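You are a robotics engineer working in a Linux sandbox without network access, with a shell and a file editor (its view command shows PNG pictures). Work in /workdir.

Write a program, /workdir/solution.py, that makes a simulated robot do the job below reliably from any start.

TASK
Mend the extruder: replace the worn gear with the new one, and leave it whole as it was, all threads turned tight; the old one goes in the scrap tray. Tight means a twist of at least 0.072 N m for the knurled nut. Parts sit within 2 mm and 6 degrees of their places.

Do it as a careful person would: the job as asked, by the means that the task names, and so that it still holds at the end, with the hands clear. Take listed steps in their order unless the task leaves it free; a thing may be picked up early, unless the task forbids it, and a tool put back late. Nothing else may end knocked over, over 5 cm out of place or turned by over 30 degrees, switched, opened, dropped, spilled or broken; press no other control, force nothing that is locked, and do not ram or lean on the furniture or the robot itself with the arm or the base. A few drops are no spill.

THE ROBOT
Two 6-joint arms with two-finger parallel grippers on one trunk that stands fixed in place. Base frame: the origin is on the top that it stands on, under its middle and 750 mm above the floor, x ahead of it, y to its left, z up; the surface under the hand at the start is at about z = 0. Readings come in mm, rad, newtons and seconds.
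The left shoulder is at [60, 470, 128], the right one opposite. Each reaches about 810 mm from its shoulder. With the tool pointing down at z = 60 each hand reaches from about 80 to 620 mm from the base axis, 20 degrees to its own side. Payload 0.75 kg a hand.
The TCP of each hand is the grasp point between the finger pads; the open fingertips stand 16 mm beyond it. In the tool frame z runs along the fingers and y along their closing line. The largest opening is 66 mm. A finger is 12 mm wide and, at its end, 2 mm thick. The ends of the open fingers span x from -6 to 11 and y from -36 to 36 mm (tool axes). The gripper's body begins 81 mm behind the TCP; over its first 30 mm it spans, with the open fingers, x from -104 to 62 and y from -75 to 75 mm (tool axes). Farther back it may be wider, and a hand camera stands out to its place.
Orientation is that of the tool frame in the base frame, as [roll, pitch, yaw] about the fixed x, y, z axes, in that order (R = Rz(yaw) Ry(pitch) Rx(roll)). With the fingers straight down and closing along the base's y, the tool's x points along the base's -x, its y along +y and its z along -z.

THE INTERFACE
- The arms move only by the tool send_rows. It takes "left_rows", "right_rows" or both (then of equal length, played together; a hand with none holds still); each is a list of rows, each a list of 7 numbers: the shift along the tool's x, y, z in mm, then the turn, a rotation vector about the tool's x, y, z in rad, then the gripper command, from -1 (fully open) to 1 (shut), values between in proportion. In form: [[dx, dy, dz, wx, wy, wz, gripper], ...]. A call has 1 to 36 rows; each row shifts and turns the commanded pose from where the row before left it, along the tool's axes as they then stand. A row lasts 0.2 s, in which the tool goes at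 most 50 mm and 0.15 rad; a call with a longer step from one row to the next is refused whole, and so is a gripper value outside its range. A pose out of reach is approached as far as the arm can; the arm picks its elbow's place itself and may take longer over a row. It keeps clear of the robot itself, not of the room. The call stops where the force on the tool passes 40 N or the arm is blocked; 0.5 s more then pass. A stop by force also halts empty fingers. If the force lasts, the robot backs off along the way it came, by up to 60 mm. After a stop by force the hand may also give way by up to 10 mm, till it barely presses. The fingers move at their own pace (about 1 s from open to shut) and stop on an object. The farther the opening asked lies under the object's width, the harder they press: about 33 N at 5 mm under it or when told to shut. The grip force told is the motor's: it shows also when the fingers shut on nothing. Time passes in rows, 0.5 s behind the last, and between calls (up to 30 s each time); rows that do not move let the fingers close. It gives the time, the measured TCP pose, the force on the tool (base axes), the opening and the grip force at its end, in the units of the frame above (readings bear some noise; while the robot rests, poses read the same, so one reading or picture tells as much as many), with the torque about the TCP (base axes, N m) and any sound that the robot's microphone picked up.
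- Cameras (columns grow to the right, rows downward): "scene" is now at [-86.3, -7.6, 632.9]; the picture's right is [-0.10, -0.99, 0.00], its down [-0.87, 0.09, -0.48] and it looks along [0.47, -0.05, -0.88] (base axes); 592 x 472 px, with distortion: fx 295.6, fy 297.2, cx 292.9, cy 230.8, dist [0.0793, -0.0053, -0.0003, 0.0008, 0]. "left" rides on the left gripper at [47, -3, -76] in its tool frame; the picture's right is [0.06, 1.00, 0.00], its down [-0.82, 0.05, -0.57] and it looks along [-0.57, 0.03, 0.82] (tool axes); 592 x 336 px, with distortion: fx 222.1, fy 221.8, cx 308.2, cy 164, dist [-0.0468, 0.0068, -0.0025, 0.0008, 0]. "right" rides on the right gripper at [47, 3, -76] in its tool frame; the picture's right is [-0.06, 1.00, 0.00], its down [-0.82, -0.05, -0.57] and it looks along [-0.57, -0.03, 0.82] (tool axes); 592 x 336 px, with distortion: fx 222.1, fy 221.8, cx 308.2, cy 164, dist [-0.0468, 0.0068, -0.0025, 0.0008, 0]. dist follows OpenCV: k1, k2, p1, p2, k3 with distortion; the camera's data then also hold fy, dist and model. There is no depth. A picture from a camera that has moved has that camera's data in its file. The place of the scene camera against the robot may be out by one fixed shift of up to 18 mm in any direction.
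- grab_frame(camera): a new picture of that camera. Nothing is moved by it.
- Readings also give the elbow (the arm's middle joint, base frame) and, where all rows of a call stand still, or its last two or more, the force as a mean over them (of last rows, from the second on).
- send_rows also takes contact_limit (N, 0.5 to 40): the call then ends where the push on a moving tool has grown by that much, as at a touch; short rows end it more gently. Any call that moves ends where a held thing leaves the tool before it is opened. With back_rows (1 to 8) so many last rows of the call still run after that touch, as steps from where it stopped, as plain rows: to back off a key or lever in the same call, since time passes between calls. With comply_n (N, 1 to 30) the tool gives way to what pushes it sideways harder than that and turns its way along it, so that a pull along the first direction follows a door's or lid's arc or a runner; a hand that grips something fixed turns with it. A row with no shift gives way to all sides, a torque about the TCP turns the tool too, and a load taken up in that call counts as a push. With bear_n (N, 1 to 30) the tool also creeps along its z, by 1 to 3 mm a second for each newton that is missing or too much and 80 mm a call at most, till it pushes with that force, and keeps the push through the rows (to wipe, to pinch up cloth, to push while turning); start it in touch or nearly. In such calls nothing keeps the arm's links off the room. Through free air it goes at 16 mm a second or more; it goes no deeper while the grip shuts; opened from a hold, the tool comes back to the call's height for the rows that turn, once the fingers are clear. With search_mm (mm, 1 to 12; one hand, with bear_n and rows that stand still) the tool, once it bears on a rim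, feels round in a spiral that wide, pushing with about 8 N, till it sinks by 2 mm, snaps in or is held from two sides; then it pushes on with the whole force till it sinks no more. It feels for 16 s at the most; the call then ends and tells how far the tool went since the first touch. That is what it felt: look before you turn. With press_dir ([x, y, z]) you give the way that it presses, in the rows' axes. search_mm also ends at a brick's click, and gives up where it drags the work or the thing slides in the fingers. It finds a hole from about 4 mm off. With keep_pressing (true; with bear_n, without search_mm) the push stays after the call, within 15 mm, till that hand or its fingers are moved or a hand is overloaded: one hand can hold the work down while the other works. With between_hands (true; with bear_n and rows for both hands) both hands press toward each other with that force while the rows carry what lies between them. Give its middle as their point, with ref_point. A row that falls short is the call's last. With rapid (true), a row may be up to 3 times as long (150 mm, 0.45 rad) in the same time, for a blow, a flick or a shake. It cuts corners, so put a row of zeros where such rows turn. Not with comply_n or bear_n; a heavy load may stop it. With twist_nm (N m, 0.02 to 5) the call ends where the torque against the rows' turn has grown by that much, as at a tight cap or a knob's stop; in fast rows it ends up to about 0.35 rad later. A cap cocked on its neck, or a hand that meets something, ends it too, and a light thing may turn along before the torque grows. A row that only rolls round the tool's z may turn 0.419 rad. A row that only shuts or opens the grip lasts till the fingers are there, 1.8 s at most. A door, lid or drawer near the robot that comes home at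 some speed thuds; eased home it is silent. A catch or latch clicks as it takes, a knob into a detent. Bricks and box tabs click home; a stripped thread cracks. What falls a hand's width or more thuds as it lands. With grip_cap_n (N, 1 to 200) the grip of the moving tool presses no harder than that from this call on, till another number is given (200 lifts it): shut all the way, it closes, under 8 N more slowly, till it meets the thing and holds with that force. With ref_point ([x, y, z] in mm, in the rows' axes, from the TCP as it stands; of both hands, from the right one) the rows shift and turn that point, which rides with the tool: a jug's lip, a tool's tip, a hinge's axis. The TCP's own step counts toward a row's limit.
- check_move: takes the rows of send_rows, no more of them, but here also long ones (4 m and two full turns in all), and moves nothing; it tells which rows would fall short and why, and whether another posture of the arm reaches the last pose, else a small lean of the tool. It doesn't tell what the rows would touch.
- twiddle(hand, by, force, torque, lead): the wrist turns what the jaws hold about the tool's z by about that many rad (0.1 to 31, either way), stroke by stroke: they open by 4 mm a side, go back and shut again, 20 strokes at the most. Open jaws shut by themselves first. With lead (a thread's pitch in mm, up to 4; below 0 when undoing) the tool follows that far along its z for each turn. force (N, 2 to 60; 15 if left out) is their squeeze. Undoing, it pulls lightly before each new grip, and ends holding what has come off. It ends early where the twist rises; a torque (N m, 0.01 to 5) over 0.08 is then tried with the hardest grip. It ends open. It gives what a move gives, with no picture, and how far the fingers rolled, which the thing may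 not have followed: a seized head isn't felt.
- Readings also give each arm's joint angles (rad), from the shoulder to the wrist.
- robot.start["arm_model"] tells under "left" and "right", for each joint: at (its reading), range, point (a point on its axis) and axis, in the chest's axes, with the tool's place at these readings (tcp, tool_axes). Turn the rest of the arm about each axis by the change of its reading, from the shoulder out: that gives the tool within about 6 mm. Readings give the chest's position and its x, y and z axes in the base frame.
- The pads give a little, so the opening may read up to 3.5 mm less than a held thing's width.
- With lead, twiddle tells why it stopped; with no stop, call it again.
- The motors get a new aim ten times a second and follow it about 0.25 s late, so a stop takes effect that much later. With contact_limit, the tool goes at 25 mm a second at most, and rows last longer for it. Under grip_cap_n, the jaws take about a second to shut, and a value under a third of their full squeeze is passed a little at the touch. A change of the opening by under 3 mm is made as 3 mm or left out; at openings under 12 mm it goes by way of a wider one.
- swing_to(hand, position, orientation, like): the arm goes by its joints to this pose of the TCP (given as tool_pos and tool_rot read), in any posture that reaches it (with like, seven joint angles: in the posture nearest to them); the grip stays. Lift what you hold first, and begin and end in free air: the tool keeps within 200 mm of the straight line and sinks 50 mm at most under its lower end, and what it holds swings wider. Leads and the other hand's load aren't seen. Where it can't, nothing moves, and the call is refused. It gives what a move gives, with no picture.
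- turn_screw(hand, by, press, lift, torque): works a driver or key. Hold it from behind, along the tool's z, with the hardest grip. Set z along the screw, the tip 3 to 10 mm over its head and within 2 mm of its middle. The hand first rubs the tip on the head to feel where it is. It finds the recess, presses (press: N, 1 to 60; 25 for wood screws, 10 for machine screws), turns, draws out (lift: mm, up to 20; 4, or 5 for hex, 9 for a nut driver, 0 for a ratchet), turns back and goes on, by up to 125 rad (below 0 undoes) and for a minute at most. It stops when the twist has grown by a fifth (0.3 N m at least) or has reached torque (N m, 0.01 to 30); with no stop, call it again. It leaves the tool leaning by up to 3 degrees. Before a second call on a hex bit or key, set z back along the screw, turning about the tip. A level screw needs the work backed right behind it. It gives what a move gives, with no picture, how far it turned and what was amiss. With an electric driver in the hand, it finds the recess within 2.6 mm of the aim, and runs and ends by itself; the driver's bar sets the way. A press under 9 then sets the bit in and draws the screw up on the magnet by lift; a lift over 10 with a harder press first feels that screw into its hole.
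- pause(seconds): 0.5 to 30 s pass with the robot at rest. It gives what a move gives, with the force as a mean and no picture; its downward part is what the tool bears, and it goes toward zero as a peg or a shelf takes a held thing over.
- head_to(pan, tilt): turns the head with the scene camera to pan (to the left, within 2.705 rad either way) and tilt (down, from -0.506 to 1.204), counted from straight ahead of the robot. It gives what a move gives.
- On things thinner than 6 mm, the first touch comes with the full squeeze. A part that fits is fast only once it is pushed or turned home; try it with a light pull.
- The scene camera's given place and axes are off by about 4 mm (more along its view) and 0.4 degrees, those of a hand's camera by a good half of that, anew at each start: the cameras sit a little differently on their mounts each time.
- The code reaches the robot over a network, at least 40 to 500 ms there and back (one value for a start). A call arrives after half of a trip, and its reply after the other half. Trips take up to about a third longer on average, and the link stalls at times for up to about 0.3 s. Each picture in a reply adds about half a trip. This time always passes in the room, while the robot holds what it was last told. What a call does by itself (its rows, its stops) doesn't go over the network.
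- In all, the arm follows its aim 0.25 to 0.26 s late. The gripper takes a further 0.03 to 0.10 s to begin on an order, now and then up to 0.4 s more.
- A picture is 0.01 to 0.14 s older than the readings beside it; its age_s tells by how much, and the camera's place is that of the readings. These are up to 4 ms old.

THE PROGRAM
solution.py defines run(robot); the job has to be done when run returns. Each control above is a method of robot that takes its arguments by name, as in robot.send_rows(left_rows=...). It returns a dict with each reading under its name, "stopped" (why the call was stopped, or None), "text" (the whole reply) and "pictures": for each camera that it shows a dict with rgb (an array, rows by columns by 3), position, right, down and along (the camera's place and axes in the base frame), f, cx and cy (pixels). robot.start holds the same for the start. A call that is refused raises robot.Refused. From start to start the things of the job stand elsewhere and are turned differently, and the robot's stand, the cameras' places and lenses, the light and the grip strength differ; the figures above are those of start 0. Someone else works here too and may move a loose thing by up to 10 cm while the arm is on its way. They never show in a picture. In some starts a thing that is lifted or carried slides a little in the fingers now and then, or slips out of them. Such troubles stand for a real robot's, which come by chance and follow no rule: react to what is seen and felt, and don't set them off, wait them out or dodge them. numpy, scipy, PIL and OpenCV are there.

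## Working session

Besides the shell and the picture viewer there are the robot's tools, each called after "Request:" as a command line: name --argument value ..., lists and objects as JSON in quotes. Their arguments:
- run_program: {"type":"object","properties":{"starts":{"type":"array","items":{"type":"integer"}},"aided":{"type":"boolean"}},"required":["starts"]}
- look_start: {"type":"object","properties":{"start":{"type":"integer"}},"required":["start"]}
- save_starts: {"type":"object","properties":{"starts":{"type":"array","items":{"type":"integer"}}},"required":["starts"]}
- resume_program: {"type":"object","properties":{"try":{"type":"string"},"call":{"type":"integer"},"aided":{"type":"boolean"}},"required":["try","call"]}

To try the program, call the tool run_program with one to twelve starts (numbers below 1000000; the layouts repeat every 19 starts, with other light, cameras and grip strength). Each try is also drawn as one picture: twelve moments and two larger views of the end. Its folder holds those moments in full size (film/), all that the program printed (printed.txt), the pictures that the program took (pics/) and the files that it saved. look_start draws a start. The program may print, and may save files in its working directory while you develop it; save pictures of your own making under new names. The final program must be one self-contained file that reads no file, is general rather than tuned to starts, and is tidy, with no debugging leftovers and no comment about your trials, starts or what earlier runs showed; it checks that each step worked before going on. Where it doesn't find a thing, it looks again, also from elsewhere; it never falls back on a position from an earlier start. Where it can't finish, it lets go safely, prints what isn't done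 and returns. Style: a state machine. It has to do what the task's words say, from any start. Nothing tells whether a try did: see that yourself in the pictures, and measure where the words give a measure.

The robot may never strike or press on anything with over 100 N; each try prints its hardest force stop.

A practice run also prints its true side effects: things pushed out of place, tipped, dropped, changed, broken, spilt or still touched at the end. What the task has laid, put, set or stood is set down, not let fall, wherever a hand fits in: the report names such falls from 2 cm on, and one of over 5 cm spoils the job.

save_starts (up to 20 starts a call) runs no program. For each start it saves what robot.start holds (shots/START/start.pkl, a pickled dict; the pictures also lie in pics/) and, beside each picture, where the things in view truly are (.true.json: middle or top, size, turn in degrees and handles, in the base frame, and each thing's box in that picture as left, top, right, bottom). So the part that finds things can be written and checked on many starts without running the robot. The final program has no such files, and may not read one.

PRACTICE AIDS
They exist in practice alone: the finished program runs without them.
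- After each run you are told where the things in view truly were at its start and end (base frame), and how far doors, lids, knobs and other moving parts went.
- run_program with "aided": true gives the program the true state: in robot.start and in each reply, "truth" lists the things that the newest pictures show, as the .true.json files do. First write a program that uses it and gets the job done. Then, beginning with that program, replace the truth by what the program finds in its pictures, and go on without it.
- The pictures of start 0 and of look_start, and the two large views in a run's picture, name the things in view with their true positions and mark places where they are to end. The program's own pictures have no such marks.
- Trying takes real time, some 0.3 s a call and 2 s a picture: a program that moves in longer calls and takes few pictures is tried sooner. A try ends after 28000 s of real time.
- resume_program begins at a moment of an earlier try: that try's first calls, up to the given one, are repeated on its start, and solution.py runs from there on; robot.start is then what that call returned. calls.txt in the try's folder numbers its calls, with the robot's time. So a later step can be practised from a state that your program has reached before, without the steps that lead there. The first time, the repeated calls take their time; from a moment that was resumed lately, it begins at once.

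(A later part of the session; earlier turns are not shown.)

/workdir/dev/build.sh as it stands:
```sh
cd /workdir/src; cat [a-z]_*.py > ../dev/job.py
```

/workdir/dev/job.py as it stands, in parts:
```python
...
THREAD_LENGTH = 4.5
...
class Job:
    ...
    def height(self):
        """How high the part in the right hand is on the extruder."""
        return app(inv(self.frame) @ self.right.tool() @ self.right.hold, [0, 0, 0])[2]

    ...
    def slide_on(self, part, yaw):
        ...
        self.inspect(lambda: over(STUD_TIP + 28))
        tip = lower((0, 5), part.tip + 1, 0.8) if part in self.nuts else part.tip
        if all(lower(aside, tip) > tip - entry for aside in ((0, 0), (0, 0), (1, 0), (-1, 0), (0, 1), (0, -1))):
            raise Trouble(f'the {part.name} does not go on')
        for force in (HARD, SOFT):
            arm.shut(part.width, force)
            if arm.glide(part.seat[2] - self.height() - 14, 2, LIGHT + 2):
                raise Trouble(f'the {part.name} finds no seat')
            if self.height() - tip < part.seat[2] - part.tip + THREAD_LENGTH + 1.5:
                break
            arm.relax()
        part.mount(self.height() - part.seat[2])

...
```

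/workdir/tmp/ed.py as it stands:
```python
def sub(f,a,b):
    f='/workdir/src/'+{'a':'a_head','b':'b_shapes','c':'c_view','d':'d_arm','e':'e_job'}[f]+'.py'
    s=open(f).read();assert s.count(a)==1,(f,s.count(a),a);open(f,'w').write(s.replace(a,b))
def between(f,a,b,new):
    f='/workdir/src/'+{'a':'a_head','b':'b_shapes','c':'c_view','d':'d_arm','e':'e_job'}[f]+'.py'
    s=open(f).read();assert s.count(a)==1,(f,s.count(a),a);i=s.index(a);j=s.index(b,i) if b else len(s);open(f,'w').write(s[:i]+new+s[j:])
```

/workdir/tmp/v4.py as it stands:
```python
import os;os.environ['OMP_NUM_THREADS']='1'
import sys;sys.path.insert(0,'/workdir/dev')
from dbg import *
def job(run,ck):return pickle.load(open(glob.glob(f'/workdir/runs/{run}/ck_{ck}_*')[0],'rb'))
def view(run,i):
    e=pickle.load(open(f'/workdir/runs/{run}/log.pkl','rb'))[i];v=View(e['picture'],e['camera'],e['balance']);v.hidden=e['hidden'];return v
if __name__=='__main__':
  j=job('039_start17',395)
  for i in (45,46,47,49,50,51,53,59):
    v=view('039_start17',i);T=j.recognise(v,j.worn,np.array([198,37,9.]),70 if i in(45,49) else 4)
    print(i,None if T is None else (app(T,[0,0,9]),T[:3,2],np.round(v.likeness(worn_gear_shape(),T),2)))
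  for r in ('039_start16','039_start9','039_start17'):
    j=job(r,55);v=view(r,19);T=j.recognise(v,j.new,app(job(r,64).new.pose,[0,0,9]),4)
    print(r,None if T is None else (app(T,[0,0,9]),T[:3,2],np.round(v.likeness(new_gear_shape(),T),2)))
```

```bash
cd /workdir/tmp; python3 - <<'E'
from ed import *
sub('e',"""            if self.height() - tip < part.seat[2] - part.tip + THREAD_LENGTH + 1.5:
""","""            sunk = tip - self.height()
            if sunk > part.tip - part.seat[2] - THREAD_LENGTH - 1.5:
""")
E
cd ..; sh dev/build.sh; python3 tmp/smoke.py; sed -n 1,75p dev/job.py; grep -n "#" dev/job.py | sed -n 1,200p | cut -c1-170 | awk 'NR>25'; grep -n "open(\|import \|truth\|print(" dev/job.py | grep -v "arm.open\|self.open\|right.open\|left.open"
```

```text
undefined set()
attrs set()
unused {'run', '__init__'}
long lines []
"""Mends the extruder: the worn gear is swapped for the new one and goes in the scrap tray.

The job is a state machine (class Job). Each state looks, acts, checks the outcome and names
the next state. Things are found by fitting small solid models to the edges in a picture.
Lengths are in mm, angles in rad, and a pose is a 4 x 4 matrix in the base frame.
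"""
from collections import Counter
from contextlib import suppress

import cv2
import numpy as np
from scipy.optimize import least_squares
from scipy.spatial import ConvexHull
from scipy.spatial.transform import Rotation


class Trouble(Exception):
    """A step did not work out; the state that it belongs to may be tried again."""


class Slipped(Trouble):
    """The part has left the fingers."""


# ---------------------------------------------------------------- poses

def turn(vector):
    return Rotation.from_rotvec(vector).as_matrix()


def rotvec(R):
    return Rotation.from_matrix(R).as_rotvec()


def pose(R=np.eye(3), p=(0, 0, 0)):
    T = np.eye(4)
    T[:3, :3], T[:3, 3] = R, p
    return T


def upright(p, yaw=0.0):
    return pose(turn([0, 0, yaw]), p)


def shift(x=0.0, y=0.0, z=0.0):
    return pose(p=(x, y, z))


def inv(T):
    return pose(T[:3, :3].T, -T[:3, :3].T @ T[:3, 3])


def app(T, points):
    return np.asarray(points) @ T[:3, :3].T + T[:3, 3]


def yaw_of(T):
    return np.arctan2(-T[0, 1], T[1, 1])


def wrap(angle):
    return (angle + np.pi) % (2 * np.pi) - np.pi


def unit(vectors):
    return vectors / np.maximum(np.linalg.norm(vectors, axis=-1, keepdims=True), 1e-9)


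def apart(a, b):
    """Distance of two points on the bench."""
    return float(np.hypot(a[0] - b[0], a[1] - b[1]))


def nudged(T, x, centre):
    """T turned by x[:3] about its own point centre, and shifted by x[3:] along its own axes."""
730:    # ---- moves
900:    # ---- fingers
913:    # ---- camera
985:# ---------------------------------------------------------------- the job
987:GOOD_FIT, FAIR_FIT = 0.65, 0.55                             # shares of a model's edges that the picture bears out
988:LIKE_ENOUGH = 0.8                                           # the likeness at which a small part counts as seen
989:HOLD_SPREAD = np.array([0.004, 0.04, 0.004, 3, 0.4, 2])     # how a part may lie in the fingers, in the tool's axes
990:SEAT_SPREAD = np.array([0.003, 0.003, 0.003, 0.2, 0.2, 3])  # and how on its shaft or studs
991:POST_GRIP = 66                                              # the height at which the left hand holds a post
993:STROKE_GAP = 35                                             # as clear of the nut in the fingers as of the other one
994:DRAG = 0.12                                                 # how far the extruder turns along with the tightening
995:SEATED_TWIST, TIGHT_TWISTS = 0.05, (0.12, 0.1)              # N m; the stop comes some 0.02 before the nut has them
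996:NIP = 0.2                                                   # a last turn, since a stop turns the nut back a little
997:STEADYING = np.array([0, 0, -7])                            # the push that keeps the extruder from turning along
998:MOST_VISITS, MOST_TROUBLES = 30, 8                          # in any one state
1006:        self.seat, self.tip = np.array(seat), tip       # its place on the extruder, and the top of what it goes over
1007:        self.yaws = yaws                                # headings, in the extruder's frame, in which the fingers fit
1011:        self.lift = 0.0                                 # how far it is above its seat while mounted
1012:        self.pose = None                                # how it lies while loose
1013:        self.place, self.yaw = None, 0.0                # where and how it was last, while it is missing
1095:    # ---- what is where
1125:    # ---- looking
1409:    # ---- handling
1648:    # ---- holding down
1734:    # ---- nuts
1777:    # ---- states
2016:    # ---- the state machine
7:from collections import Counter
8:from contextlib import suppress
10:import cv2
11:import numpy as np
12:from scipy.optimize import least_squares
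13:from scipy.spatial import ConvexHull
14:from scipy.spatial.transform import Rotation
902:    def open(self, gap):
2014:        print('Not done:', '; '.join(goal for goal, is_met in goals.items() if not is_met))
2048:            print(f'Trouble in {name}: {trouble}')
```

```bash
cd /workdir; cp dev/job.py solution.py; cp dev/job.py tmp/solution_052.py; rm -rf tmp/src_v10; cp -r src tmp/src_v10
```

```text
(no output)
```

Request:
run_program --starts '[124,125,126,127,128,129,130,131,132,133,134,135]'

```text
start 124: the program ran to its end; ended at 1468 s after 958 calls; force stops 0; side effects: none; picture: runs/052_start124/film.png
truly, at the start (base frame, mm): extruder middle [201.0, -214.0, 46.0], turned -81.0 degrees; extruder cover middle [201.0, -214.0, 77.0], turned -81.0 degrees; new gear middle [211.0, 63.0, 13.0], turned -79.0 degrees; knurled nut middle [183.0, -201.0, 89.0], turned -81.0 degrees; knurled nut middle [219.0, -227.0, 89.0], turned -81.0 degrees; scrap top [210.0, 229.0, 4.0], turned -98.0 degrees; bench power supply volts dial middle [399.0, 322.0, 75.0], turned to 0.0 degrees (shut 0.0, open 180.0); soldering station power switch middle [457.0, -372.0, 68.0], turned to -7.0 degrees (shut -7.0, open 7.0); soldering iron middle [325.0, -390.0, 39.0], turned -90.0 degrees; leaflet middle [376.0, -165.0, 169.0], turned -90.0 degrees; cell charger test button middle [330.0, 490.0, 25.0], slid to -0.0 (shut 0.0, open 3.0); cell charger middle [400.0, 490.0, 17.0], turned -90.0 degrees; iron rest middle [300.0, -390.0, 24.0], turned -90.0 degrees; bench power supply power switch middle [403.0, 340.0, 28.0], turned to -7.0 degrees (shut -7.0, open 7.0); bench power supply output button middle [405.0, 248.0, 85.0], slid to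 -0.0 (shut 0.0, open 3.0); soldering iron cord middle [306.0, -328.0, 6.0]
truly, at the end (base frame, mm): extruder middle [207.0, -217.0, 46.0], turned -97.0 degrees; extruder cover middle [207.0, -217.0, 77.0], turned -97.0 degrees; knurled nut middle [193.0, -200.0, 89.0], turned -145.0 degrees; knurled nut middle [220.0, -235.0, 89.0], turned -178.0 degrees; worn gear middle [210.0, 228.0, 13.0], turned 176.0 degrees; scrap top [210.0, 229.0, 4.0], turned -98.0 degrees; soldering iron middle [325.0, -390.0, 39.0], turned -90.0 degrees; battery cell middle [210.0, 340.0, 9.0], turned 0.0 degrees; battery cell middle [220.0, 375.0, 9.0], turned 0.0 degrees; test fan middle [319.0, 290.0, 42.0], turned to 0.0 degrees (shut 0.0, open 360.0); soldering iron cord middle [306.0, -328.0, 6.0]; iron rest middle [300.0, -390.0, 24.0], turned -90.0 degrees; scrap tray middle [210.0, 229.0, 10.0], turned -98.0 degrees; pasted board middle [225.0, 450.0, 6.0], turned -86.0 degrees; leaflet middle [376.0, -165.0, 169.0], turned -90.0 degrees; bench power supply volts dial middle [399.0, 322.0, 75.0], turned to 0.0 degrees (shut 0.0, open 180.0)
truly, parts that move: bench power supply volts dial turns from 0 (shut) to 180 (open) degrees: 0 at the start, 0 to 0 on the way, 0 at the end; soldering station power switch turns from -7 (shut) to 7 (open) degrees: -7 at the start, -7 to -7 on the way, -7 at the end; cell charger test button slides from 0 (shut) to 3 (open) mm: -0 at the start, -0 to -0 on the way, -0 at the end; bench power supply power switch turns from -7 (shut) to 7 (open) degrees: -7 at the start, -7 to -7 on the way, -7 at the end; bench power supply output button slides from 0 (shut) to 3 (open) mm: -0 at the start, -0 to -0 on the way, -0 at the end; test fan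 turns from 0 (shut) to 360 (open) degrees: 0 at the start, 0 to 0 on the way, 0 at the end; reflow hot plate start button slides from 0 (shut) to 3 (open) mm: -0 at the start, -0 to -0 on the way, -0 at the end; insert press knob slides from 0 (shut) to 75 (open) mm: -0 at the start, -0 to -0 on the way, -0 at the end

start 125: the program ran to its end; ended at 1300 s after 875 calls; force stops 0; side effects: none; picture: runs/052_start125/film.png
truly, at the start (base frame, mm): extruder middle [149.0, -182.0, 46.0], turned -64.0 degrees; extruder cover middle [149.0, -182.0, 77.0], turned -64.0 degrees; new gear middle [221.0, 47.0, 13.0], turned -88.0 degrees; knurled nut middle [128.0, -175.0, 89.0], turned -64.0 degrees; knurled nut middle [170.0, -189.0, 89.0], turned -64.0 degrees; scrap top [187.0, 200.0, 4.0], turned -100.0 degrees; leaflet middle [376.0, -215.0, 169.0], turned -90.0 degrees; soldering iron middle [325.0, -440.0, 39.0], turned -90.0 degrees; cell charger test button middle [330.0, 440.0, 25.0], slid to -0.0 (shut 0.0, open 3.0); cell charger middle [400.0, 440.0, 17.0], turned -90.0 degrees; soldering iron cord middle [306.0, -378.0, 6.0]; bench power supply volts dial middle [399.0, 272.0, 75.0], turned to 0.0 degrees (shut 0.0, open 180.0); iron rest middle [300.0, -440.0, 24.0], turned -90.0 degrees; reflow hot plate start button middle [252.0, 575.0, 28.0], slid to -0.0 (shut 0.0, open 3.0); bench power supply power switch middle [403.0, 290.0, 28.0], turned to -7.0 degrees (shut -7.0, open 7.0); rough bracket middle [220.0, 520.0, 21.0], turned -90.0 degrees
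truly, at the end (base frame, mm): extruder middle [149.0, -182.0, 46.0], turned -62.0 degrees; extruder cover middle [149.0, -182.0, 77.0], turned -62.0 degrees; knurled nut middle [128.0, -175.0, 89.0], turned -8.0 degrees; knurled nut middle [170.0, -188.0, 89.0], turned -12.0 degrees; worn gear middle [187.0, 200.0, 13.0], turned -151.0 degrees; scrap top [188.0, 200.0, 4.0], turned -100.0 degrees; battery cell middle [220.0, 325.0, 9.0], turned 0.0 degrees; battery cell middle [210.0, 290.0, 9.0], turned 0.0 degrees; pasted board middle [225.0, 400.0, 6.0], turned -86.0 degrees; soldering iron middle [325.0, -440.0, 39.0], turned -90.0 degrees; leaflet middle [376.0, -215.0, 169.0], turned -90.0 degrees; soldering iron cord middle [306.0, -378.0, 6.0]; test fan middle [319.0, 240.0, 42.0], turned to 0.0 degrees (shut 0.0, open 360.0); scrap tray middle [188.0, 200.0, 10.0], turned -100.0 degrees; iron rest middle [300.0, -440.0, 24.0], turned -90.0 degrees; cell charger test button middle [330.0, 440.0, 25.0], slid to -0.0 (shut 0.0, open 3.0)
truly, parts that move: cell charger test button slides from 0 (shut) to 3 (open) mm: -0 at the start, -0 to -0 on the way, -0 at the end; bench power supply volts dial turns from 0 (shut) to 180 (open) degrees: 0 at the start, 0 to 0 on the way, 0 at the end; reflow hot plate start button slides from 0 (shut) to 3 (open) mm: -0 at the start, -0 to -0 on the way, -0 at the end; bench power supply power switch turns from -7 (shut) to 7 (open) degrees: -7 at the start, -7 to -7 on the way, -7 at the end; test fan turns from 0 (shut) to 360 (open) degrees: 0 at the start, 0 to 0 on the way, 0 at the end; bench power supply output button slides from 0 (shut) to 3 (open) mm: -0 at the start, -0 to -0 on the way, -0 at the end; insert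 press knob slides from 0 (shut) to 75 (open) mm: -0 at the start, -0 to -0 on the way, -0 at the end

start 126: the program ran to its end; ended at 1350 s after 928 calls; force stops 0; side effects: none; picture: runs/052_start126/film.png
truly, at the start (base frame, mm): extruder middle [213.0, -246.0, 46.0], turned -101.0 degrees; extruder cover middle [213.0, -246.0, 77.0], turned -101.0 degrees; new gear middle [227.0, 34.0, 13.0], turned -120.0 degrees; knurled nut middle [201.0, -228.0, 89.0], turned -101.0 degrees; knurled nut middle [225.0, -264.0, 89.0], turned -101.0 degrees; scrap top [204.0, 192.0, 4.0], turned -59.0 degrees; cell charger test button middle [330.0, 440.0, 25.0], slid to -0.0 (shut 0.0, open 3.0); cell charger middle [400.0, 440.0, 17.0], turned -90.0 degrees; bench power supply volts dial middle [399.0, 272.0, 75.0], turned to 0.0 degrees (shut 0.0, open 180.0); leaflet middle [376.0, -215.0, 169.0], turned -90.0 degrees; reflow hot plate start button middle [252.0, 575.0, 28.0], slid to -0.0 (shut 0.0, open 3.0); bench power supply power switch middle [403.0, 290.0, 28.0], turned to -7.0 degrees (shut -7.0, open 7.0); rough bracket middle [220.0, 520.0, 21.0], turned -90.0 degrees; pasted board middle [225.0, 400.0, 6.0], turned -86.0 degrees; test fan middle [319.0, 240.0, 42.0], turned to 0.0 degrees (shut 0.0, open 360.0); bench power supply output button middle [405.0, 198.0, 85.0], slid to -0.0 (shut 0.0, open 3.0)
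truly, at the end (base frame, mm): extruder middle [212.0, -245.0, 46.0], turned -107.0 degrees; extruder cover middle [212.0, -245.0, 77.0], turned -107.0 degrees; knurled nut middle [201.0, -226.0, 89.0], turned 178.0 degrees; knurled nut middle [222.0, -265.0, 89.0], turned 179.0 degrees; worn gear middle [205.0, 191.0, 13.0], turned -167.0 degrees; scrap top [204.0, 192.0, 4.0], turned -59.0 degrees; battery cell middle [220.0, 325.0, 9.0], turned 0.0 degrees; battery cell middle [210.0, 290.0, 9.0], turned 0.0 degrees; soldering iron middle [325.0, -440.0, 39.0], turned -90.0 degrees; pasted board middle [225.0, 400.0, 6.0], turned -86.0 degrees; leaflet middle [376.0, -215.0, 169.0], turned -90.0 degrees; soldering iron cord middle [306.0, -378.0, 6.0]; test fan middle [319.0, 240.0, 42.0], turned to 0.0 degrees (shut 0.0, open 360.0); iron rest middle [300.0, -440.0, 24.0], turned -90.0 degrees; scrap tray middle [204.0, 192.0, 10.0], turned -59.0 degrees; cell charger test button middle [330.0, 440.0, 25.0], slid to -0.0 (shut 0.0, open 3.0)
truly, parts that move: cell charger test button slides from 0 (shut) to 3 (open) mm: -0 at the start, -0 to -0 on the way, -0 at the end; bench power supply volts dial turns from 0 (shut) to 180 (open) degrees: 0 at the start, 0 to 0 on the way, 0 at the end; reflow hot plate start button slides from 0 (shut) to 3 (open) mm: -0 at the start, -0 to -0 on the way, -0 at the end; bench power supply power switch turns from -7 (shut) to 7 (open) degrees: -7 at the start, -7 to -7 on the way, -7 at the end; test fan turns from 0 (shut) to 360 (open) degrees: 0 at the start, 0 to 0 on the way, 0 at the end; bench power supply output button slides from 0 (shut) to 3 (open) mm: -0 at the start, -0 to -0 on the way, -0 at the end; insert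 press knob slides from 0 (shut) to 75 (open) mm: -0 at the start, -0 to -0 on the way, -0 at the end

start 127: the program ran to its end; ended at 1997 s after 1044 calls; force stops 0; side effects: none; picture: runs/052_start127/film.png
truly, at the start (base frame, mm): extruder middle [73.0, -197.0, 46.0], turned -86.0 degrees; extruder cover middle [73.0, -197.0, 77.0], turned -86.0 degrees; new gear middle [209.0, 26.0, 13.0], turned -98.0 degrees; knurled nut middle [56.0, -183.0, 89.0], turned -86.0 degrees; knurled nut middle [89.0, -212.0, 89.0], turned -86.0 degrees; scrap top [236.0, 191.0, 4.0], turned -101.0 degrees; leaflet middle [376.0, -215.0, 169.0], turned -90.0 degrees; soldering iron middle [325.0, -440.0, 39.0], turned -90.0 degrees; cell charger test button middle [330.0, 440.0, 25.0], slid to -0.0 (shut 0.0, open 3.0); cell charger middle [400.0, 440.0, 17.0], turned -90.0 degrees; soldering iron cord middle [306.0, -378.0, 6.0]; iron rest middle [300.0, -440.0, 24.0], turned -90.0 degrees; bench power supply volts dial middle [399.0, 272.0, 75.0], turned to 0.0 degrees (shut 0.0, open 180.0); reflow hot plate start button middle [252.0, 575.0, 28.0], slid to -0.0 (shut 0.0, open 3.0); bench power supply power switch middle [403.0, 290.0, 28.0], turned to -7.0 degrees (shut -7.0, open 7.0); rough bracket middle [220.0, 520.0, 21.0], turned -90.0 degrees
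truly, at the end (base frame, mm): extruder middle [84.0, -200.0, 46.0], turned -97.0 degrees; extruder cover middle [84.0, -200.0, 77.0], turned -96.0 degrees; knurled nut middle [71.0, -183.0, 89.0], turned -67.0 degrees; knurled nut middle [97.0, -217.0, 89.0], turned -82.0 degrees; worn gear middle [219.0, 178.0, 13.0], turned -155.0 degrees; scrap top [236.0, 191.0, 4.0], turned -101.0 degrees; battery cell middle [220.0, 325.0, 9.0], turned 0.0 degrees; battery cell middle [210.0, 290.0, 9.0], turned 0.0 degrees; pasted board middle [225.0, 400.0, 6.0], turned -86.0 degrees; soldering iron middle [325.0, -440.0, 39.0], turned -90.0 degrees; leaflet middle [376.0, -215.0, 169.0], turned -90.0 degrees; soldering iron cord middle [306.0, -378.0, 6.0]; test fan middle [319.0, 240.0, 42.0], turned to 0.0 degrees (shut 0.0, open 360.0); iron rest middle [300.0, -440.0, 24.0], turned -90.0 degrees; cell charger test button middle [330.0, 440.0, 25.0], slid to -0.0 (shut 0.0, open 3.0); scrap tray middle [236.0, 191.0, 10.0], turned -101.0 degrees
truly, parts that move: cell charger test button slides from 0 (shut) to 3 (open) mm: -0 at the start, -0 to -0 on the way, -0 at the end; bench power supply volts dial turns from 0 (shut) to 180 (open) degrees: 0 at the start, 0 to 0 on the way, 0 at the end; reflow hot plate start button slides from 0 (shut) to 3 (open) mm: -0 at the start, -0 to -0 on the way, -0 at the end; bench power supply power switch turns from -7 (shut) to 7 (open) degrees: -7 at the start, -7 to -7 on the way, -7 at the end; test fan turns from 0 (shut) to 360 (open) degrees: 0 at the start, 0 to 0 on the way, 0 at the end; bench power supply output button slides from 0 (shut) to 3 (open) mm: -0 at the start, -0 to -0 on the way, -0 at the end; insert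 press knob slides from 0 (shut) to 75 (open) mm: -0 at the start, -0 to -0 on the way, -0 at the end; fume extractor power switch turns from -7 (shut) to 7 (open) degrees: -7 at the start, -7 to -7 on the way, -7 at the end
Trouble in scrap_gear: there is no free place for the worn gear
Trouble in scrap_gear: there is no free place for the worn gear

start 128: the program ran to its end; ended at 1566 s after 1137 calls; force stops 0; side effects: none; picture: runs/052_start128/film.png
truly, at the start (base frame, mm): extruder middle [160.0, -192.0, 46.0], turned -142.0 degrees; extruder cover middle [160.0, -192.0, 77.0], turned -142.0 degrees; new gear middle [198.0, 60.0, 13.0], turned -90.0 degrees; knurled nut middle [162.0, -171.0, 89.0], turned -142.0 degrees; knurled nut middle [157.0, -214.0, 89.0], turned -142.0 degrees; scrap top [202.0, 206.0, 4.0], turned -103.0 degrees; leaflet middle [376.0, -215.0, 169.0], turned -90.0 degrees; cell charger test button middle [330.0, 440.0, 25.0], slid to -0.0 (shut 0.0, open 3.0); soldering iron middle [325.0, -440.0, 39.0], turned -90.0 degrees; cell charger middle [400.0, 440.0, 17.0], turned -90.0 degrees; bench power supply volts dial middle [399.0, 272.0, 75.0], turned to 0.0 degrees (shut 0.0, open 180.0); soldering iron cord middle [306.0, -378.0, 6.0]; iron rest middle [300.0, -440.0, 24.0], turned -90.0 degrees; reflow hot plate start button middle [252.0, 575.0, 28.0], slid to -0.0 (shut 0.0, open 3.0); bench power supply power switch middle [403.0, 290.0, 28.0], turned to -7.0 degrees (shut -7.0, open 7.0); rough bracket middle [220.0, 520.0, 21.0], turned -90.0 degrees
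truly, at the end (base frame, mm): extruder middle [161.0, -196.0, 46.0], turned -147.0 degrees; extruder cover middle [161.0, -196.0, 77.0], turned -147.0 degrees; knurled nut middle [166.0, -175.0, 89.0], turned 178.0 degrees; knurled nut middle [157.0, -217.0, 89.0], turned 20.0 degrees; worn gear middle [202.0, 205.0, 13.0], turned -148.0 degrees; scrap top [202.0, 206.0, 4.0], turned -103.0 degrees; battery cell middle [220.0, 325.0, 9.0], turned 0.0 degrees; battery cell middle [210.0, 290.0, 9.0], turned 0.0 degrees; pasted board middle [225.0, 400.0, 6.0], turned -86.0 degrees; soldering iron middle [325.0, -440.0, 39.0], turned -90.0 degrees; leaflet middle [376.0, -215.0, 169.0], turned -90.0 degrees; test fan middle [319.0, 240.0, 42.0], turned to 0.0 degrees (shut 0.0, open 360.0); soldering iron cord middle [306.0, -378.0, 6.0]; scrap tray middle [202.0, 206.0, 10.0], turned -103.0 degrees; iron rest middle [300.0, -440.0, 24.0], turned -90.0 degrees; cell charger test button middle [330.0, 440.0, 25.0], slid to -0.0 (shut 0.0, open 3.0)
truly, parts that move: cell charger test button slides from 0 (shut) to 3 (open) mm: -0 at the start, -0 to -0 on the way, -0 at the end; bench power supply volts dial turns from 0 (shut) to 180 (open) degrees: 0 at the start, 0 to 0 on the way, 0 at the end; reflow hot plate start button slides from 0 (shut) to 3 (open) mm: -0 at the start, -0 to -0 on the way, -0 at the end; bench power supply power switch turns from -7 (shut) to 7 (open) degrees: -7 at the start, -7 to -7 on the way, -7 at the end; test fan turns from 0 (shut) to 360 (open) degrees: 0 at the start, 0 to 0 on the way, 0 at the end; bench power supply output button slides from 0 (shut) to 3 (open) mm: -0 at the start, -0 to -0 on the way, -0 at the end; insert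 press knob slides from 0 (shut) to 75 (open) mm: -0 at the start, -0 to -0 on the way, -0 at the end
Trouble in fit_nut: the knurled nut does not go on

start 129: the program ran to its end; ended at 1565 s after 1104 calls; force stops 0; side effects: none; picture: runs/052_start129/film.png
truly, at the start (base frame, mm): extruder middle [235.0, -186.0, 46.0], turned -93.0 degrees; extruder cover middle [235.0, -186.0, 77.0], turned -93.0 degrees; new gear middle [223.0, 41.0, 13.0], turned -91.0 degrees; knurled nut middle [221.0, -170.0, 89.0], turned -93.0 degrees; knurled nut middle [250.0, -203.0, 89.0], turned -93.0 degrees; scrap top [195.0, 192.0, 4.0], turned -88.0 degrees; cell charger test button middle [330.0, 440.0, 25.0], slid to -0.0 (shut 0.0, open 3.0); cell charger middle [400.0, 440.0, 17.0], turned -90.0 degrees; bench power supply volts dial middle [399.0, 272.0, 75.0], turned to 0.0 degrees (shut 0.0, open 180.0); leaflet middle [376.0, -215.0, 169.0], turned -90.0 degrees; reflow hot plate start button middle [252.0, 575.0, 28.0], slid to -0.0 (shut 0.0, open 3.0); bench power supply power switch middle [403.0, 290.0, 28.0], turned to -7.0 degrees (shut -7.0, open 7.0); rough bracket middle [220.0, 520.0, 21.0], turned -90.0 degrees; pasted board middle [225.0, 400.0, 6.0], turned -86.0 degrees; test fan middle [319.0, 240.0, 42.0], turned to 0.0 degrees (shut 0.0, open 360.0); bench power supply output button middle [405.0, 198.0, 85.0], slid to -0.0 (shut 0.0, open 3.0)
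truly, at the end (base frame, mm): extruder middle [239.0, -197.0, 46.0], turned -101.0 degrees; extruder cover middle [239.0, -197.0, 77.0], turned -101.0 degrees; knurled nut middle [227.0, -179.0, 89.0], turned -117.0 degrees; knurled nut middle [251.0, -215.0, 89.0], turned -91.0 degrees; worn gear middle [195.0, 192.0, 13.0], turned -136.0 degrees; scrap top [195.0, 192.0, 4.0], turned -88.0 degrees; battery cell middle [220.0, 325.0, 9.0], turned 0.0 degrees; battery cell middle [210.0, 290.0, 9.0], turned 0.0 degrees; pasted board middle [225.0, 400.0, 6.0], turned -86.0 degrees; soldering iron middle [325.0, -440.0, 39.0], turned -90.0 degrees; leaflet middle [376.0, -215.0, 169.0], turned -90.0 degrees; soldering iron cord middle [306.0, -378.0, 6.0]; test fan middle [319.0, 240.0, 42.0], turned to 0.0 degrees (shut 0.0, open 360.0); iron rest middle [300.0, -440.0, 24.0], turned -90.0 degrees; scrap tray middle [195.0, 192.0, 10.0], turned -88.0 degrees; cell charger test button middle [330.0, 440.0, 25.0], slid to -0.0 (shut 0.0, open 3.0)
truly, parts that move: cell charger test button slides from 0 (shut) to 3 (open) mm: -0 at the start, -0 to -0 on the way, -0 at the end; bench power supply volts dial turns from 0 (shut) to 180 (open) degrees: 0 at the start, 0 to 0 on the way, 0 at the end; reflow hot plate start button slides from 0 (shut) to 3 (open) mm: -0 at the start, -0 to -0 on the way, -0 at the end; bench power supply power switch turns from -7 (shut) to 7 (open) degrees: -7 at the start, -7 to -7 on the way, -7 at the end; test fan turns from 0 (shut) to 360 (open) degrees: 0 at the start, 0 to 0 on the way, 0 at the end; bench power supply output button slides from 0 (shut) to 3 (open) mm: -0 at the start, -0 to -0 on the way, -0 at the end; insert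 press knob slides from 0 (shut) to 75 (open) mm: -0 at the start, -0 to -0 on the way, -0 at the end; heat insert press power switch turns from -7 (shut) to 7 (open) degrees: -7 at the start, -7 to -7 on the way, -7 at the end

start 130: the program ran to its end; ended at 1441 s after 905 calls; force stops 0; side effects: none; picture: runs/052_start130/film.png
truly, at the start (base frame, mm): extruder middle [190.0, -201.0, 46.0], turned -139.0 degrees; extruder cover middle [190.0, -201.0, 77.0], turned -139.0 degrees; new gear middle [227.0, 46.0, 13.0], turned -86.0 degrees; knurled nut middle [191.0, -179.0, 89.0], turned -139.0 degrees; knurled nut middle [188.0, -223.0, 89.0], turned -139.0 degrees; scrap top [207.0, 175.0, 4.0], turned -79.0 degrees; cell charger test button middle [330.0, 440.0, 25.0], slid to -0.0 (shut 0.0, open 3.0); cell charger middle [400.0, 440.0, 17.0], turned -90.0 degrees; bench power supply volts dial middle [399.0, 272.0, 75.0], turned to 0.0 degrees (shut 0.0, open 180.0); reflow hot plate start button middle [252.0, 575.0, 28.0], slid to -0.0 (shut 0.0, open 3.0); bench power supply power switch middle [403.0, 290.0, 28.0], turned to -7.0 degrees (shut -7.0, open 7.0); rough bracket middle [220.0, 520.0, 21.0], turned -90.0 degrees; pasted board middle [225.0, 400.0, 6.0], turned -86.0 degrees; soldering iron middle [325.0, -440.0, 39.0], turned -90.0 degrees; test fan middle [319.0, 240.0, 42.0], turned to 0.0 degrees (shut 0.0, open 360.0); bench power supply output button middle [405.0, 198.0, 85.0], slid to -0.0 (shut 0.0, open 3.0)
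truly, at the end (base frame, mm): extruder middle [189.0, -206.0, 46.0], turned -145.0 degrees; extruder cover middle [189.0, -206.0, 77.0], turned -145.0 degrees; knurled nut middle [193.0, -184.0, 89.0], turned -178.0 degrees; knurled nut middle [186.0, -228.0, 89.0], turned 122.0 degrees; worn gear middle [207.0, 175.0, 13.0], turned -142.0 degrees; scrap top [207.0, 175.0, 4.0], turned -79.0 degrees; battery cell middle [220.0, 325.0, 9.0], turned 0.0 degrees; battery cell middle [210.0, 290.0, 9.0], turned 0.0 degrees; soldering iron middle [325.0, -440.0, 39.0], turned -90.0 degrees; pasted board middle [225.0, 400.0, 6.0], turned -86.0 degrees; test fan middle [319.0, 240.0, 42.0], turned to 0.0 degrees (shut 0.0, open 360.0); leaflet middle [376.0, -215.0, 169.0], turned -90.0 degrees; soldering iron cord middle [306.0, -378.0, 6.0]; iron rest middle [300.0, -440.0, 24.0], turned -90.0 degrees; bench power supply volts dial middle [399.0, 272.0, 75.0], turned to 0.0 degrees (shut 0.0, open 180.0); scrap tray middle [207.0, 175.0, 10.0], turned -79.0 degrees
truly, parts that move: cell charger test button slides from 0 (shut) to 3 (open) mm: -0 at the start, -0 to -0 on the way, -0 at the end; bench power supply volts dial turns from 0 (shut) to 180 (open) degrees: 0 at the start, 0 to 0 on the way, 0 at the end; reflow hot plate start button slides from 0 (shut) to 3 (open) mm: -0 at the start, -0 to -0 on the way, -0 at the end; bench power supply power switch turns from -7 (shut) to 7 (open) degrees: -7 at the start, -7 to -7 on the way, -7 at the end; test fan turns from 0 (shut) to 360 (open) degrees: 0 at the start, 0 to 0 on the way, 0 at the end; bench power supply output button slides from 0 (shut) to 3 (open) mm: -0 at the start, -0 to -0 on the way,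 -0 at the end; insert press knob slides from 0 (shut) to 75 (open) mm: -0 at the start, -0 to -0 on the way, -0 at the end

start 131: the program ran to its end; ended at 1193 s after 863 calls; force stops 9, the hardest at 64 N; side effects: none; picture: runs/052_start131/film.png
truly, at the start (base frame, mm): extruder middle [129.0, -244.0, 46.0], turned -142.0 degrees; extruder cover middle [129.0, -244.0, 77.0], turned -142.0 degrees; new gear middle [210.0, -11.0, 13.0], turned -88.0 degrees; knurled nut middle [132.0, -222.0, 89.0], turned -142.0 degrees; knurled nut middle [126.0, -266.0, 89.0], turned -142.0 degrees; scrap top [226.0, 137.0, 4.0], turned -107.0 degrees; insert press knob middle [416.0, -20.0, 230.0], slid to -0.0 (shut 0.0, open 75.0); leaflet middle [376.0, -265.0, 169.0], turned -90.0 degrees; bench power supply output button middle [405.0, 148.0, 85.0], slid to -0.0 (shut 0.0, open 3.0); spares tray middle [212.0, -65.0, 5.0], turned -88.0 degrees; soldering iron middle [325.0, -490.0, 39.0], turned -90.0 degrees; scrap tray middle [226.0, 137.0, 10.0], turned -107.0 degrees; test fan middle [319.0, 190.0, 42.0], turned to 0.0 degrees (shut 0.0, open 360.0); soldering iron cord middle [306.0, -428.0, 6.0]; iron rest middle [300.0, -490.0, 24.0], turned -90.0 degrees; bench power supply volts dial middle [399.0, 222.0, 75.0], turned to 0.0 degrees (shut 0.0, open 180.0)
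truly, at the end (base frame, mm): extruder middle [130.0, -249.0, 46.0], turned -145.0 degrees; extruder cover middle [130.0, -250.0, 77.0], turned -145.0 degrees; new gear middle [130.0, -249.0, 63.0], turned -177.0 degrees; knurled nut middle [96.0, -118.0, 7.0], turned 113.0 degrees; knurled nut middle [127.0, -271.0, 89.0], turned 173.0 degrees; worn gear middle [226.0, 135.0, 13.0], turned 36.0 degrees; scrap top [226.0, 137.0, 4.0], turned -107.0 degrees; leaflet middle [376.0, -265.0, 169.0], turned -90.0 degrees; pasted board middle [225.0, 350.0, 6.0], turned -86.0 degrees; battery cell middle [220.0, 275.0, 9.0], turned 0.0 degrees; battery cell middle [210.0, 240.0, 9.0], turned 0.0 degrees; soldering iron cord middle [306.0, -428.0, 6.0]; soldering iron middle [325.0, -490.0, 39.0], turned -90.0 degrees; cell charger test button middle [330.0, 390.0, 25.0], slid to -0.0 (shut 0.0, open 3.0); rough bracket middle [220.0, 470.0, 21.0], turned -90.0 degrees; iron rest middle [300.0, -490.0, 24.0], turned -90.0 degrees
truly, parts that move: insert press knob slides from 0 (shut) to 75 (open) mm: -0 at the start, -0 to -0 on the way, -0 at the end; bench power supply output button slides from 0 (shut) to 3 (open) mm: -0 at the start, -0 to -0 on the way, -0 at the end; test fan turns from 0 (shut) to 360 (open) degrees: 0 at the start, 0 to 0 on the way, 0 at the end; bench power supply volts dial turns from 0 (shut) to 180 (open) degrees: 0 at the start, 0 to 0 on the way, 0 at the end; cell charger test button slides from 0 (shut) to 3 (open) mm: -0 at the start, -0 to -0 on the way, -0 at the end; reflow hot plate start button slides from 0 (shut) to 3 (open) mm: -0 at the start, -0 to -0 on the way, -0 at the end; bench power supply power switch turns from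 -7 (shut) to 7 (open) degrees: -7 at the start, -7 to -7 on the way, -7 at the end; heat insert press power switch turns from -7 (shut) to 7 (open) degrees: -7 at the start, -7 to -7 on the way, -7 at the end
Trouble in take_off_cover: the cover finds no ground
Trouble in scrap_gear: the worn gear is not where it was
Trouble in screw_down: the right hand does not get to its place
Trouble in recover: the right arm was stopped: stopped in row 1 (right hand): the force on the tool passed its limit at 48 N (the readings are from after the stop); the commanded pose is now the measured one
Trouble in recover: the right arm was stopped: stopped in row 1 (right hand): the force on the tool passed its limit at 64 N (the readings are from after the stop); the commanded pose is now the measured one
Trouble in recover: the right arm was stopped: stopped in row 1 (right hand): the force on the tool passed its limit at 50 N (the readings are from after the stop); the commanded pose is now the measured one
Trouble in recover: the right arm was stopped: stopped in row 1 (right hand): the force on the tool passed its limit at 49 N (the readings are from after the stop); the commanded pose is now the measured one
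Trouble in recover: the right arm was stopped: stopped in row 1 (right hand): the force on the tool passed its limit at 54 N (the readings are from after the stop); the commanded pose is now the measured one
Trouble in recover: the right arm was stopped: stopped in row 1 (right hand): the force on the tool passed its limit at 49 N (the readings are from after the stop); the commanded pose is now the measured one
Trouble in recover: the right arm was stopped: stopped in row 1 (right hand): the force on the tool passed its limit at 49 N (the readings are from after the stop); the commanded pose is now the measured one
Trouble in recover: the right arm was stopped: stopped in row 1 (right hand): the force on the tool passed its limit at 48 N (the readings are from after the stop); the commanded pose is now the measured one
Not done: the nuts are not both tight; the last check is not passed

start 132: the program ran to its end; ended at 1574 s after 909 calls; force stops 0; side effects: none; picture: runs/052_start132/film.png
truly, at the start (base frame, mm): extruder middle [130.0, -176.0, 46.0], turned -102.0 degrees; extruder cover middle [130.0, -176.0, 77.0], turned -102.0 degrees; new gear middle [203.0, 55.0, 13.0], turned -94.0 degrees; knurled nut middle [118.0, -158.0, 89.0], turned -102.0 degrees; knurled nut middle [142.0, -195.0, 89.0], turned -102.0 degrees; scrap top [198.0, 183.0, 4.0], turned -72.0 degrees; cell charger test button middle [330.0, 440.0, 25.0], slid to -0.0 (shut 0.0, open 3.0); cell charger middle [400.0, 440.0, 17.0], turned -90.0 degrees; bench power supply volts dial middle [399.0, 272.0, 75.0], turned to 0.0 degrees (shut 0.0, open 180.0); reflow hot plate start button middle [252.0, 575.0, 28.0], slid to -0.0 (shut 0.0, open 3.0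); bench power supply power switch middle [403.0, 290.0, 28.0], turned to -7.0 degrees (shut -7.0, open 7.0); rough bracket middle [220.0, 520.0, 21.0], turned -90.0 degrees; pasted board middle [225.0, 400.0, 6.0], turned -86.0 degrees; test fan middle [319.0, 240.0, 42.0], turned to 0.0 degrees (shut 0.0, open 360.0); bench power supply output button middle [405.0, 198.0, 85.0], slid to -0.0 (shut 0.0, open 3.0); battery cell middle [220.0, 325.0, 9.0], turned 0.0 degrees
truly, at the end (base frame, mm): extruder middle [126.0, -180.0, 46.0], turned -100.0 degrees; extruder cover middle [126.0, -180.0, 77.0], turned -98.0 degrees; knurled nut middle [113.0, -162.0, 89.0], turned 84.0 degrees; knurled nut middle [139.0, -198.0, 89.0], turned -56.0 degrees; worn gear middle [198.0, 184.0, 13.0], turned -146.0 degrees; scrap top [198.0, 183.0, 4.0], turned -72.0 degrees; battery cell middle [220.0, 325.0, 9.0], turned 0.0 degrees; battery cell middle [210.0, 290.0, 9.0], turned 0.0 degrees; soldering iron middle [325.0, -440.0, 39.0], turned -90.0 degrees; pasted board middle [225.0, 400.0, 6.0], turned -86.0 degrees; leaflet middle [376.0, -215.0, 169.0], turned -90.0 degrees; soldering iron cord middle [306.0, -378.0, 6.0]; test fan middle [319.0, 240.0, 42.0], turned to 0.0 degrees (shut 0.0, open 360.0); iron rest middle [300.0, -440.0, 24.0], turned -90.0 degrees; scrap tray middle [198.0, 183.0, 10.0], turned -72.0 degrees; bench power supply volts dial middle [399.0, 272.0, 75.0], turned to 0.0 degrees (shut 0.0, open 180.0)
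truly, parts that move: cell charger test button slides from 0 (shut) to 3 (open) mm: -0 at the start, -0 to -0 on the way, -0 at the end; bench power supply volts dial turns from 0 (shut) to 180 (open) degrees: 0 at the start, 0 to 0 on the way, 0 at the end; reflow hot plate start button slides from 0 (shut) to 3 (open) mm: -0 at the start, -0 to -0 on the way, -0 at the end; bench power supply power switch turns from -7 (shut) to 7 (open) degrees: -7 at the start, -7 to -7 on the way, -7 at the end; test fan turns from 0 (shut) to 360 (open) degrees: 0 at the start, 0 to 0 on the way, 0 at the end; bench power supply output button slides from 0 (shut) to 3 (open) mm: -0 at the start, -0 to -0 on the way, -0 at the end; insert press knob slides from 0 (shut) to 75 (open) mm: -0 at the start, -0 to -0 on the way, -0 at the end; heat insert press power switch turns from -7 (shut) to 7 (open) degrees: -7 at the start, -7 to -7 on the way, -7 at the end

start 133: the program ran to its end; ended at 1207 s after 866 calls; force stops 0; side effects: none; picture: runs/052_start133/film.png
truly, at the start (base frame, mm): extruder middle [163.0, -225.0, 46.0], turned -91.0 degrees; extruder cover middle [163.0, -225.0, 77.0], turned -91.0 degrees; new gear middle [226.0, 12.0, 13.0], turned -88.0 degrees; knurled nut middle [147.0, -209.0, 89.0], turned -91.0 degrees; knurled nut middle [178.0, -240.0, 89.0], turned -91.0 degrees; scrap top [205.0, 134.0, 4.0], turned -99.0 degrees; leaflet middle [376.0, -265.0, 169.0], turned -90.0 degrees; cell charger test button middle [330.0, 390.0, 25.0], slid to -0.0 (shut 0.0, open 3.0); cell charger middle [400.0, 390.0, 17.0], turned -90.0 degrees; soldering iron middle [325.0, -490.0, 39.0], turned -90.0 degrees; soldering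 iron cord middle [306.0, -428.0, 6.0]; reflow hot plate start button middle [252.0, 525.0, 28.0], slid to -0.0 (shut 0.0, open 3.0); iron rest middle [300.0, -490.0, 24.0], turned -90.0 degrees; rough bracket middle [220.0, 470.0, 21.0], turned -90.0 degrees; bench power supply volts dial middle [399.0, 222.0, 75.0], turned to 0.0 degrees (shut 0.0, open 180.0); bench power supply power switch middle [403.0, 240.0, 28.0], turned to -7.0 degrees (shut -7.0, open 7.0)
truly, at the end (base frame, mm): extruder middle [165.0, -224.0, 46.0], turned -88.0 degrees; extruder cover middle [165.0, -223.0, 77.0], turned -87.0 degrees; knurled nut middle [149.0, -208.0, 89.0], turned -2.0 degrees; knurled nut middle [181.0, -239.0, 89.0], turned -97.0 degrees; worn gear middle [205.0, 132.0, 13.0], turned 32.0 degrees; scrap top [205.0, 134.0, 4.0], turned -99.0 degrees; pasted board middle [225.0, 350.0, 6.0], turned -86.0 degrees; battery cell middle [220.0, 275.0, 9.0], turned 0.0 degrees; leaflet middle [376.0, -265.0, 169.0], turned -90.0 degrees; battery cell middle [210.0, 240.0, 9.0], turned 0.0 degrees; cell charger test button middle [330.0, 390.0, 25.0], slid to -0.0 (shut 0.0, open 3.0); rough bracket middle [220.0, 470.0, 21.0], turned -90.0 degrees; soldering iron cord middle [306.0, -428.0, 6.0]; soldering iron middle [325.0, -490.0, 39.0], turned -90.0 degrees; test fan middle [319.0, 190.0, 42.0], turned to 0.0 degrees (shut 0.0, open 360.0); reflow hot plate start button middle [252.0, 525.0, 28.0], slid to -0.0 (shut 0.0, open 3.0)
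truly, parts that move: cell charger test button slides from 0 (shut) to 3 (open) mm: -0 at the start, -0 to -0 on the way, -0 at the end; reflow hot plate start button slides from 0 (shut) to 3 (open) mm: -0 at the start, -0 to -0 on the way, -0 at the end; bench power supply volts dial turns from 0 (shut) to 180 (open) degrees: 0 at the start, 0 to 0 on the way, 0 at the end; bench power supply power switch turns from -7 (shut) to 7 (open) degrees: -7 at the start, -7 to -7 on the way, -7 at the end; test fan turns from 0 (shut) to 360 (open) degrees: 0 at the start, 0 to 0 on the way, 0 at the end; bench power supply output button slides from 0 (shut) to 3 (open) mm: -0 at the start, -0 to -0 on the way, -0 at the end; insert press knob slides from 0 (shut) to 75 (open) mm: -0 at the start, -0 to -0 on the way, -0 at the end; heat insert press power switch turns from -7 (shut) to 7 (open) degrees: -7 at the start, -7 to -7 on the way, -7 at the end

start 134: the program ran to its end; ended at 1424 s after 899 calls; force stops 0; side effects: none; picture: runs/052_start134/film.png
truly, at the start (base frame, mm): extruder middle [201.0, -206.0, 46.0], turned -53.0 degrees; extruder cover middle [201.0, -206.0, 77.0], turned -53.0 degrees; new gear middle [211.0, 49.0, 13.0], turned -80.0 degrees; knurled nut middle [180.0, -204.0, 89.0], turned -53.0 degrees; knurled nut middle [223.0, -209.0, 89.0], turned -53.0 degrees; scrap top [214.0, 175.0, 4.0], turned -76.0 degrees; leaflet middle [376.0, -215.0, 169.0], turned -90.0 degrees; cell charger test button middle [330.0, 440.0, 25.0], slid to -0.0 (shut 0.0, open 3.0); soldering iron middle [325.0, -440.0, 39.0], turned -90.0 degrees; cell charger middle [400.0, 440.0, 17.0], turned -90.0 degrees; bench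 power supply volts dial middle [399.0, 272.0, 75.0], turned to 0.0 degrees (shut 0.0, open 180.0); soldering iron cord middle [306.0, -378.0, 6.0]; iron rest middle [300.0, -440.0, 24.0], turned -90.0 degrees; reflow hot plate start button middle [252.0, 575.0, 28.0], slid to -0.0 (shut 0.0, open 3.0); bench power supply power switch middle [403.0, 290.0, 28.0], turned to -7.0 degrees (shut -7.0, open 7.0); tip cleaner middle [440.0, -550.0, 20.0], turned -90.0 degrees
truly, at the end (base frame, mm): extruder middle [197.0, -211.0, 46.0], turned -50.0 degrees; extruder cover middle [197.0, -210.0, 77.0], turned -48.0 degrees; knurled nut middle [175.0, -209.0, 89.0], turned 27.0 degrees; knurled nut middle [219.0, -212.0, 89.0], turned -38.0 degrees; worn gear middle [213.0, 174.0, 13.0], turned -147.0 degrees; scrap top [214.0, 175.0, 4.0], turned -76.0 degrees; battery cell middle [220.0, 325.0, 9.0], turned 0.0 degrees; battery cell middle [210.0, 290.0, 9.0], turned 0.0 degrees; pasted board middle [225.0, 400.0, 6.0], turned -86.0 degrees; soldering iron middle [325.0, -440.0, 39.0], turned -90.0 degrees; leaflet middle [376.0, -215.0, 169.0], turned -90.0 degrees; soldering iron cord middle [306.0, -378.0, 6.0]; test fan middle [319.0, 240.0, 42.0], turned to 0.0 degrees (shut 0.0, open 360.0); iron rest middle [300.0, -440.0, 24.0], turned -90.0 degrees; scrap tray middle [214.0, 175.0, 10.0], turned -76.0 degrees; bench power supply volts dial middle [399.0, 272.0, 75.0], turned to 0.0 degrees (shut 0.0, open 180.0)
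truly, parts that move: cell charger test button slides from 0 (shut) to 3 (open) mm: -0 at the start, -0 to -0 on the way, -0 at the end; bench power supply volts dial turns from 0 (shut) to 180 (open) degrees: 0 at the start, 0 to 0 on the way, 0 at the end; reflow hot plate start button slides from 0 (shut) to 3 (open) mm: -0 at the start, -0 to -0 on the way, -0 at the end; bench power supply power switch turns from -7 (shut) to 7 (open) degrees: -7 at the start, -7 to -7 on the way, -7 at the end; test fan turns from 0 (shut) to 360 (open) degrees: 0 at the start, 0 to 0 on the way, 0 at the end; bench power supply output button slides from 0 (shut) to 3 (open) mm: -0 at the start, -0 to -0 on the way, -0 at the end; insert press knob slides from 0 (shut) to 75 (open) mm: -0 at the start, -0 to -0 on the way, -0 at the end; fume extractor power switch turns from -7 (shut) to 7 (open) degrees: -7 at the start, -7 to -7 on the way, -7 at the end

start 135: the program ran to its end; ended at 1525 s after 1030 calls; force stops 0; side effects: none; picture: runs/052_start135/film.png
truly, at the start (base frame, mm): extruder middle [178.0, -190.0, 46.0], turned -140.0 degrees; extruder cover middle [178.0, -190.0, 77.0], turned -140.0 degrees; new gear middle [188.0, 47.0, 13.0], turned -83.0 degrees; knurled nut middle [180.0, -168.0, 89.0], turned -140.0 degrees; knurled nut middle [177.0, -211.0, 89.0], turned -140.0 degrees; scrap top [207.0, 167.0, 4.0], turned -88.0 degrees; soldering iron middle [325.0, -440.0, 39.0], turned -90.0 degrees; leaflet middle [376.0, -215.0, 169.0], turned -90.0 degrees; cell charger test button middle [330.0, 440.0, 25.0], slid to -0.0 (shut 0.0, open 3.0); cell charger middle [400.0, 440.0, 17.0], turned -90.0 degrees; iron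 rest middle [300.0, -440.0, 24.0], turned -90.0 degrees; soldering iron cord middle [306.0, -378.0, 6.0]; bench power supply volts dial middle [399.0, 272.0, 75.0], turned to 0.0 degrees (shut 0.0, open 180.0); reflow hot plate start button middle [252.0, 575.0, 28.0], slid to -0.0 (shut 0.0, open 3.0); bench power supply power switch middle [403.0, 290.0, 28.0], turned to -7.0 degrees (shut -7.0, open 7.0); rough bracket middle [220.0, 520.0, 21.0], turned -90.0 degrees
truly, at the end (base frame, mm): extruder middle [171.0, -197.0, 46.0], turned -149.0 degrees; extruder cover middle [171.0, -197.0, 77.0], turned -149.0 degrees; knurled nut middle [177.0, -176.0, 89.0], turned 154.0 degrees; knurled nut middle [166.0, -218.0, 89.0], turned 104.0 degrees; worn gear middle [203.0, 169.0, 13.0], turned 159.0 degrees; scrap top [208.0, 166.0, 4.0], turned -89.0 degrees; battery cell middle [220.0, 325.0, 9.0], turned 0.0 degrees; battery cell middle [210.0, 290.0, 9.0], turned 0.0 degrees; pasted board middle [225.0, 400.0, 6.0], turned -86.0 degrees; soldering iron middle [325.0, -440.0, 39.0], turned -90.0 degrees; test fan middle [319.0, 240.0, 42.0], turned to 0.0 degrees (shut 0.0, open 360.0); soldering iron cord middle [306.0, -378.0, 6.0]; leaflet middle [376.0, -215.0, 169.0], turned -90.0 degrees; iron rest middle [300.0, -440.0, 24.0], turned -90.0 degrees; bench power supply volts dial middle [399.0, 272.0, 75.0], turned to 0.0 degrees (shut 0.0, open 180.0); scrap tray middle [208.0, 166.0, 10.0], turned -89.0 degrees
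truly, parts that move: cell charger test button slides from 0 (shut) to 3 (open) mm: -0 at the start, -0 to -0 on the way, -0 at the end; bench power supply volts dial turns from 0 (shut) to 180 (open) degrees: 0 at the start, 0 to 0 on the way, 0 at the end; reflow hot plate start button slides from 0 (shut) to 3 (open) mm: -0 at the start, -0 to -0 on the way, -0 at the end; bench power supply power switch turns from -7 (shut) to 7 (open) degrees: -7 at the start, -7 to -7 on the way, -7 at the end; test fan turns from 0 (shut) to 360 (open) degrees: 0 at the start, 0 to 0 on the way, 0 at the end; bench power supply output button slides from 0 (shut) to 3 (open) mm: -0 at the start, -0 to -0 on the way, -0 at the end; insert press knob slides from 0 (shut) to 75 (open) mm: -0 at the start, -0 to -0 on the way, -0 at the end; heat insert press power switch turns from -7 (shut) to 7 (open) degrees: -7 at the start, -7 to -7 on the way, -7 at the end
Trouble in take_off_gear: the worn gear has slipped out
```

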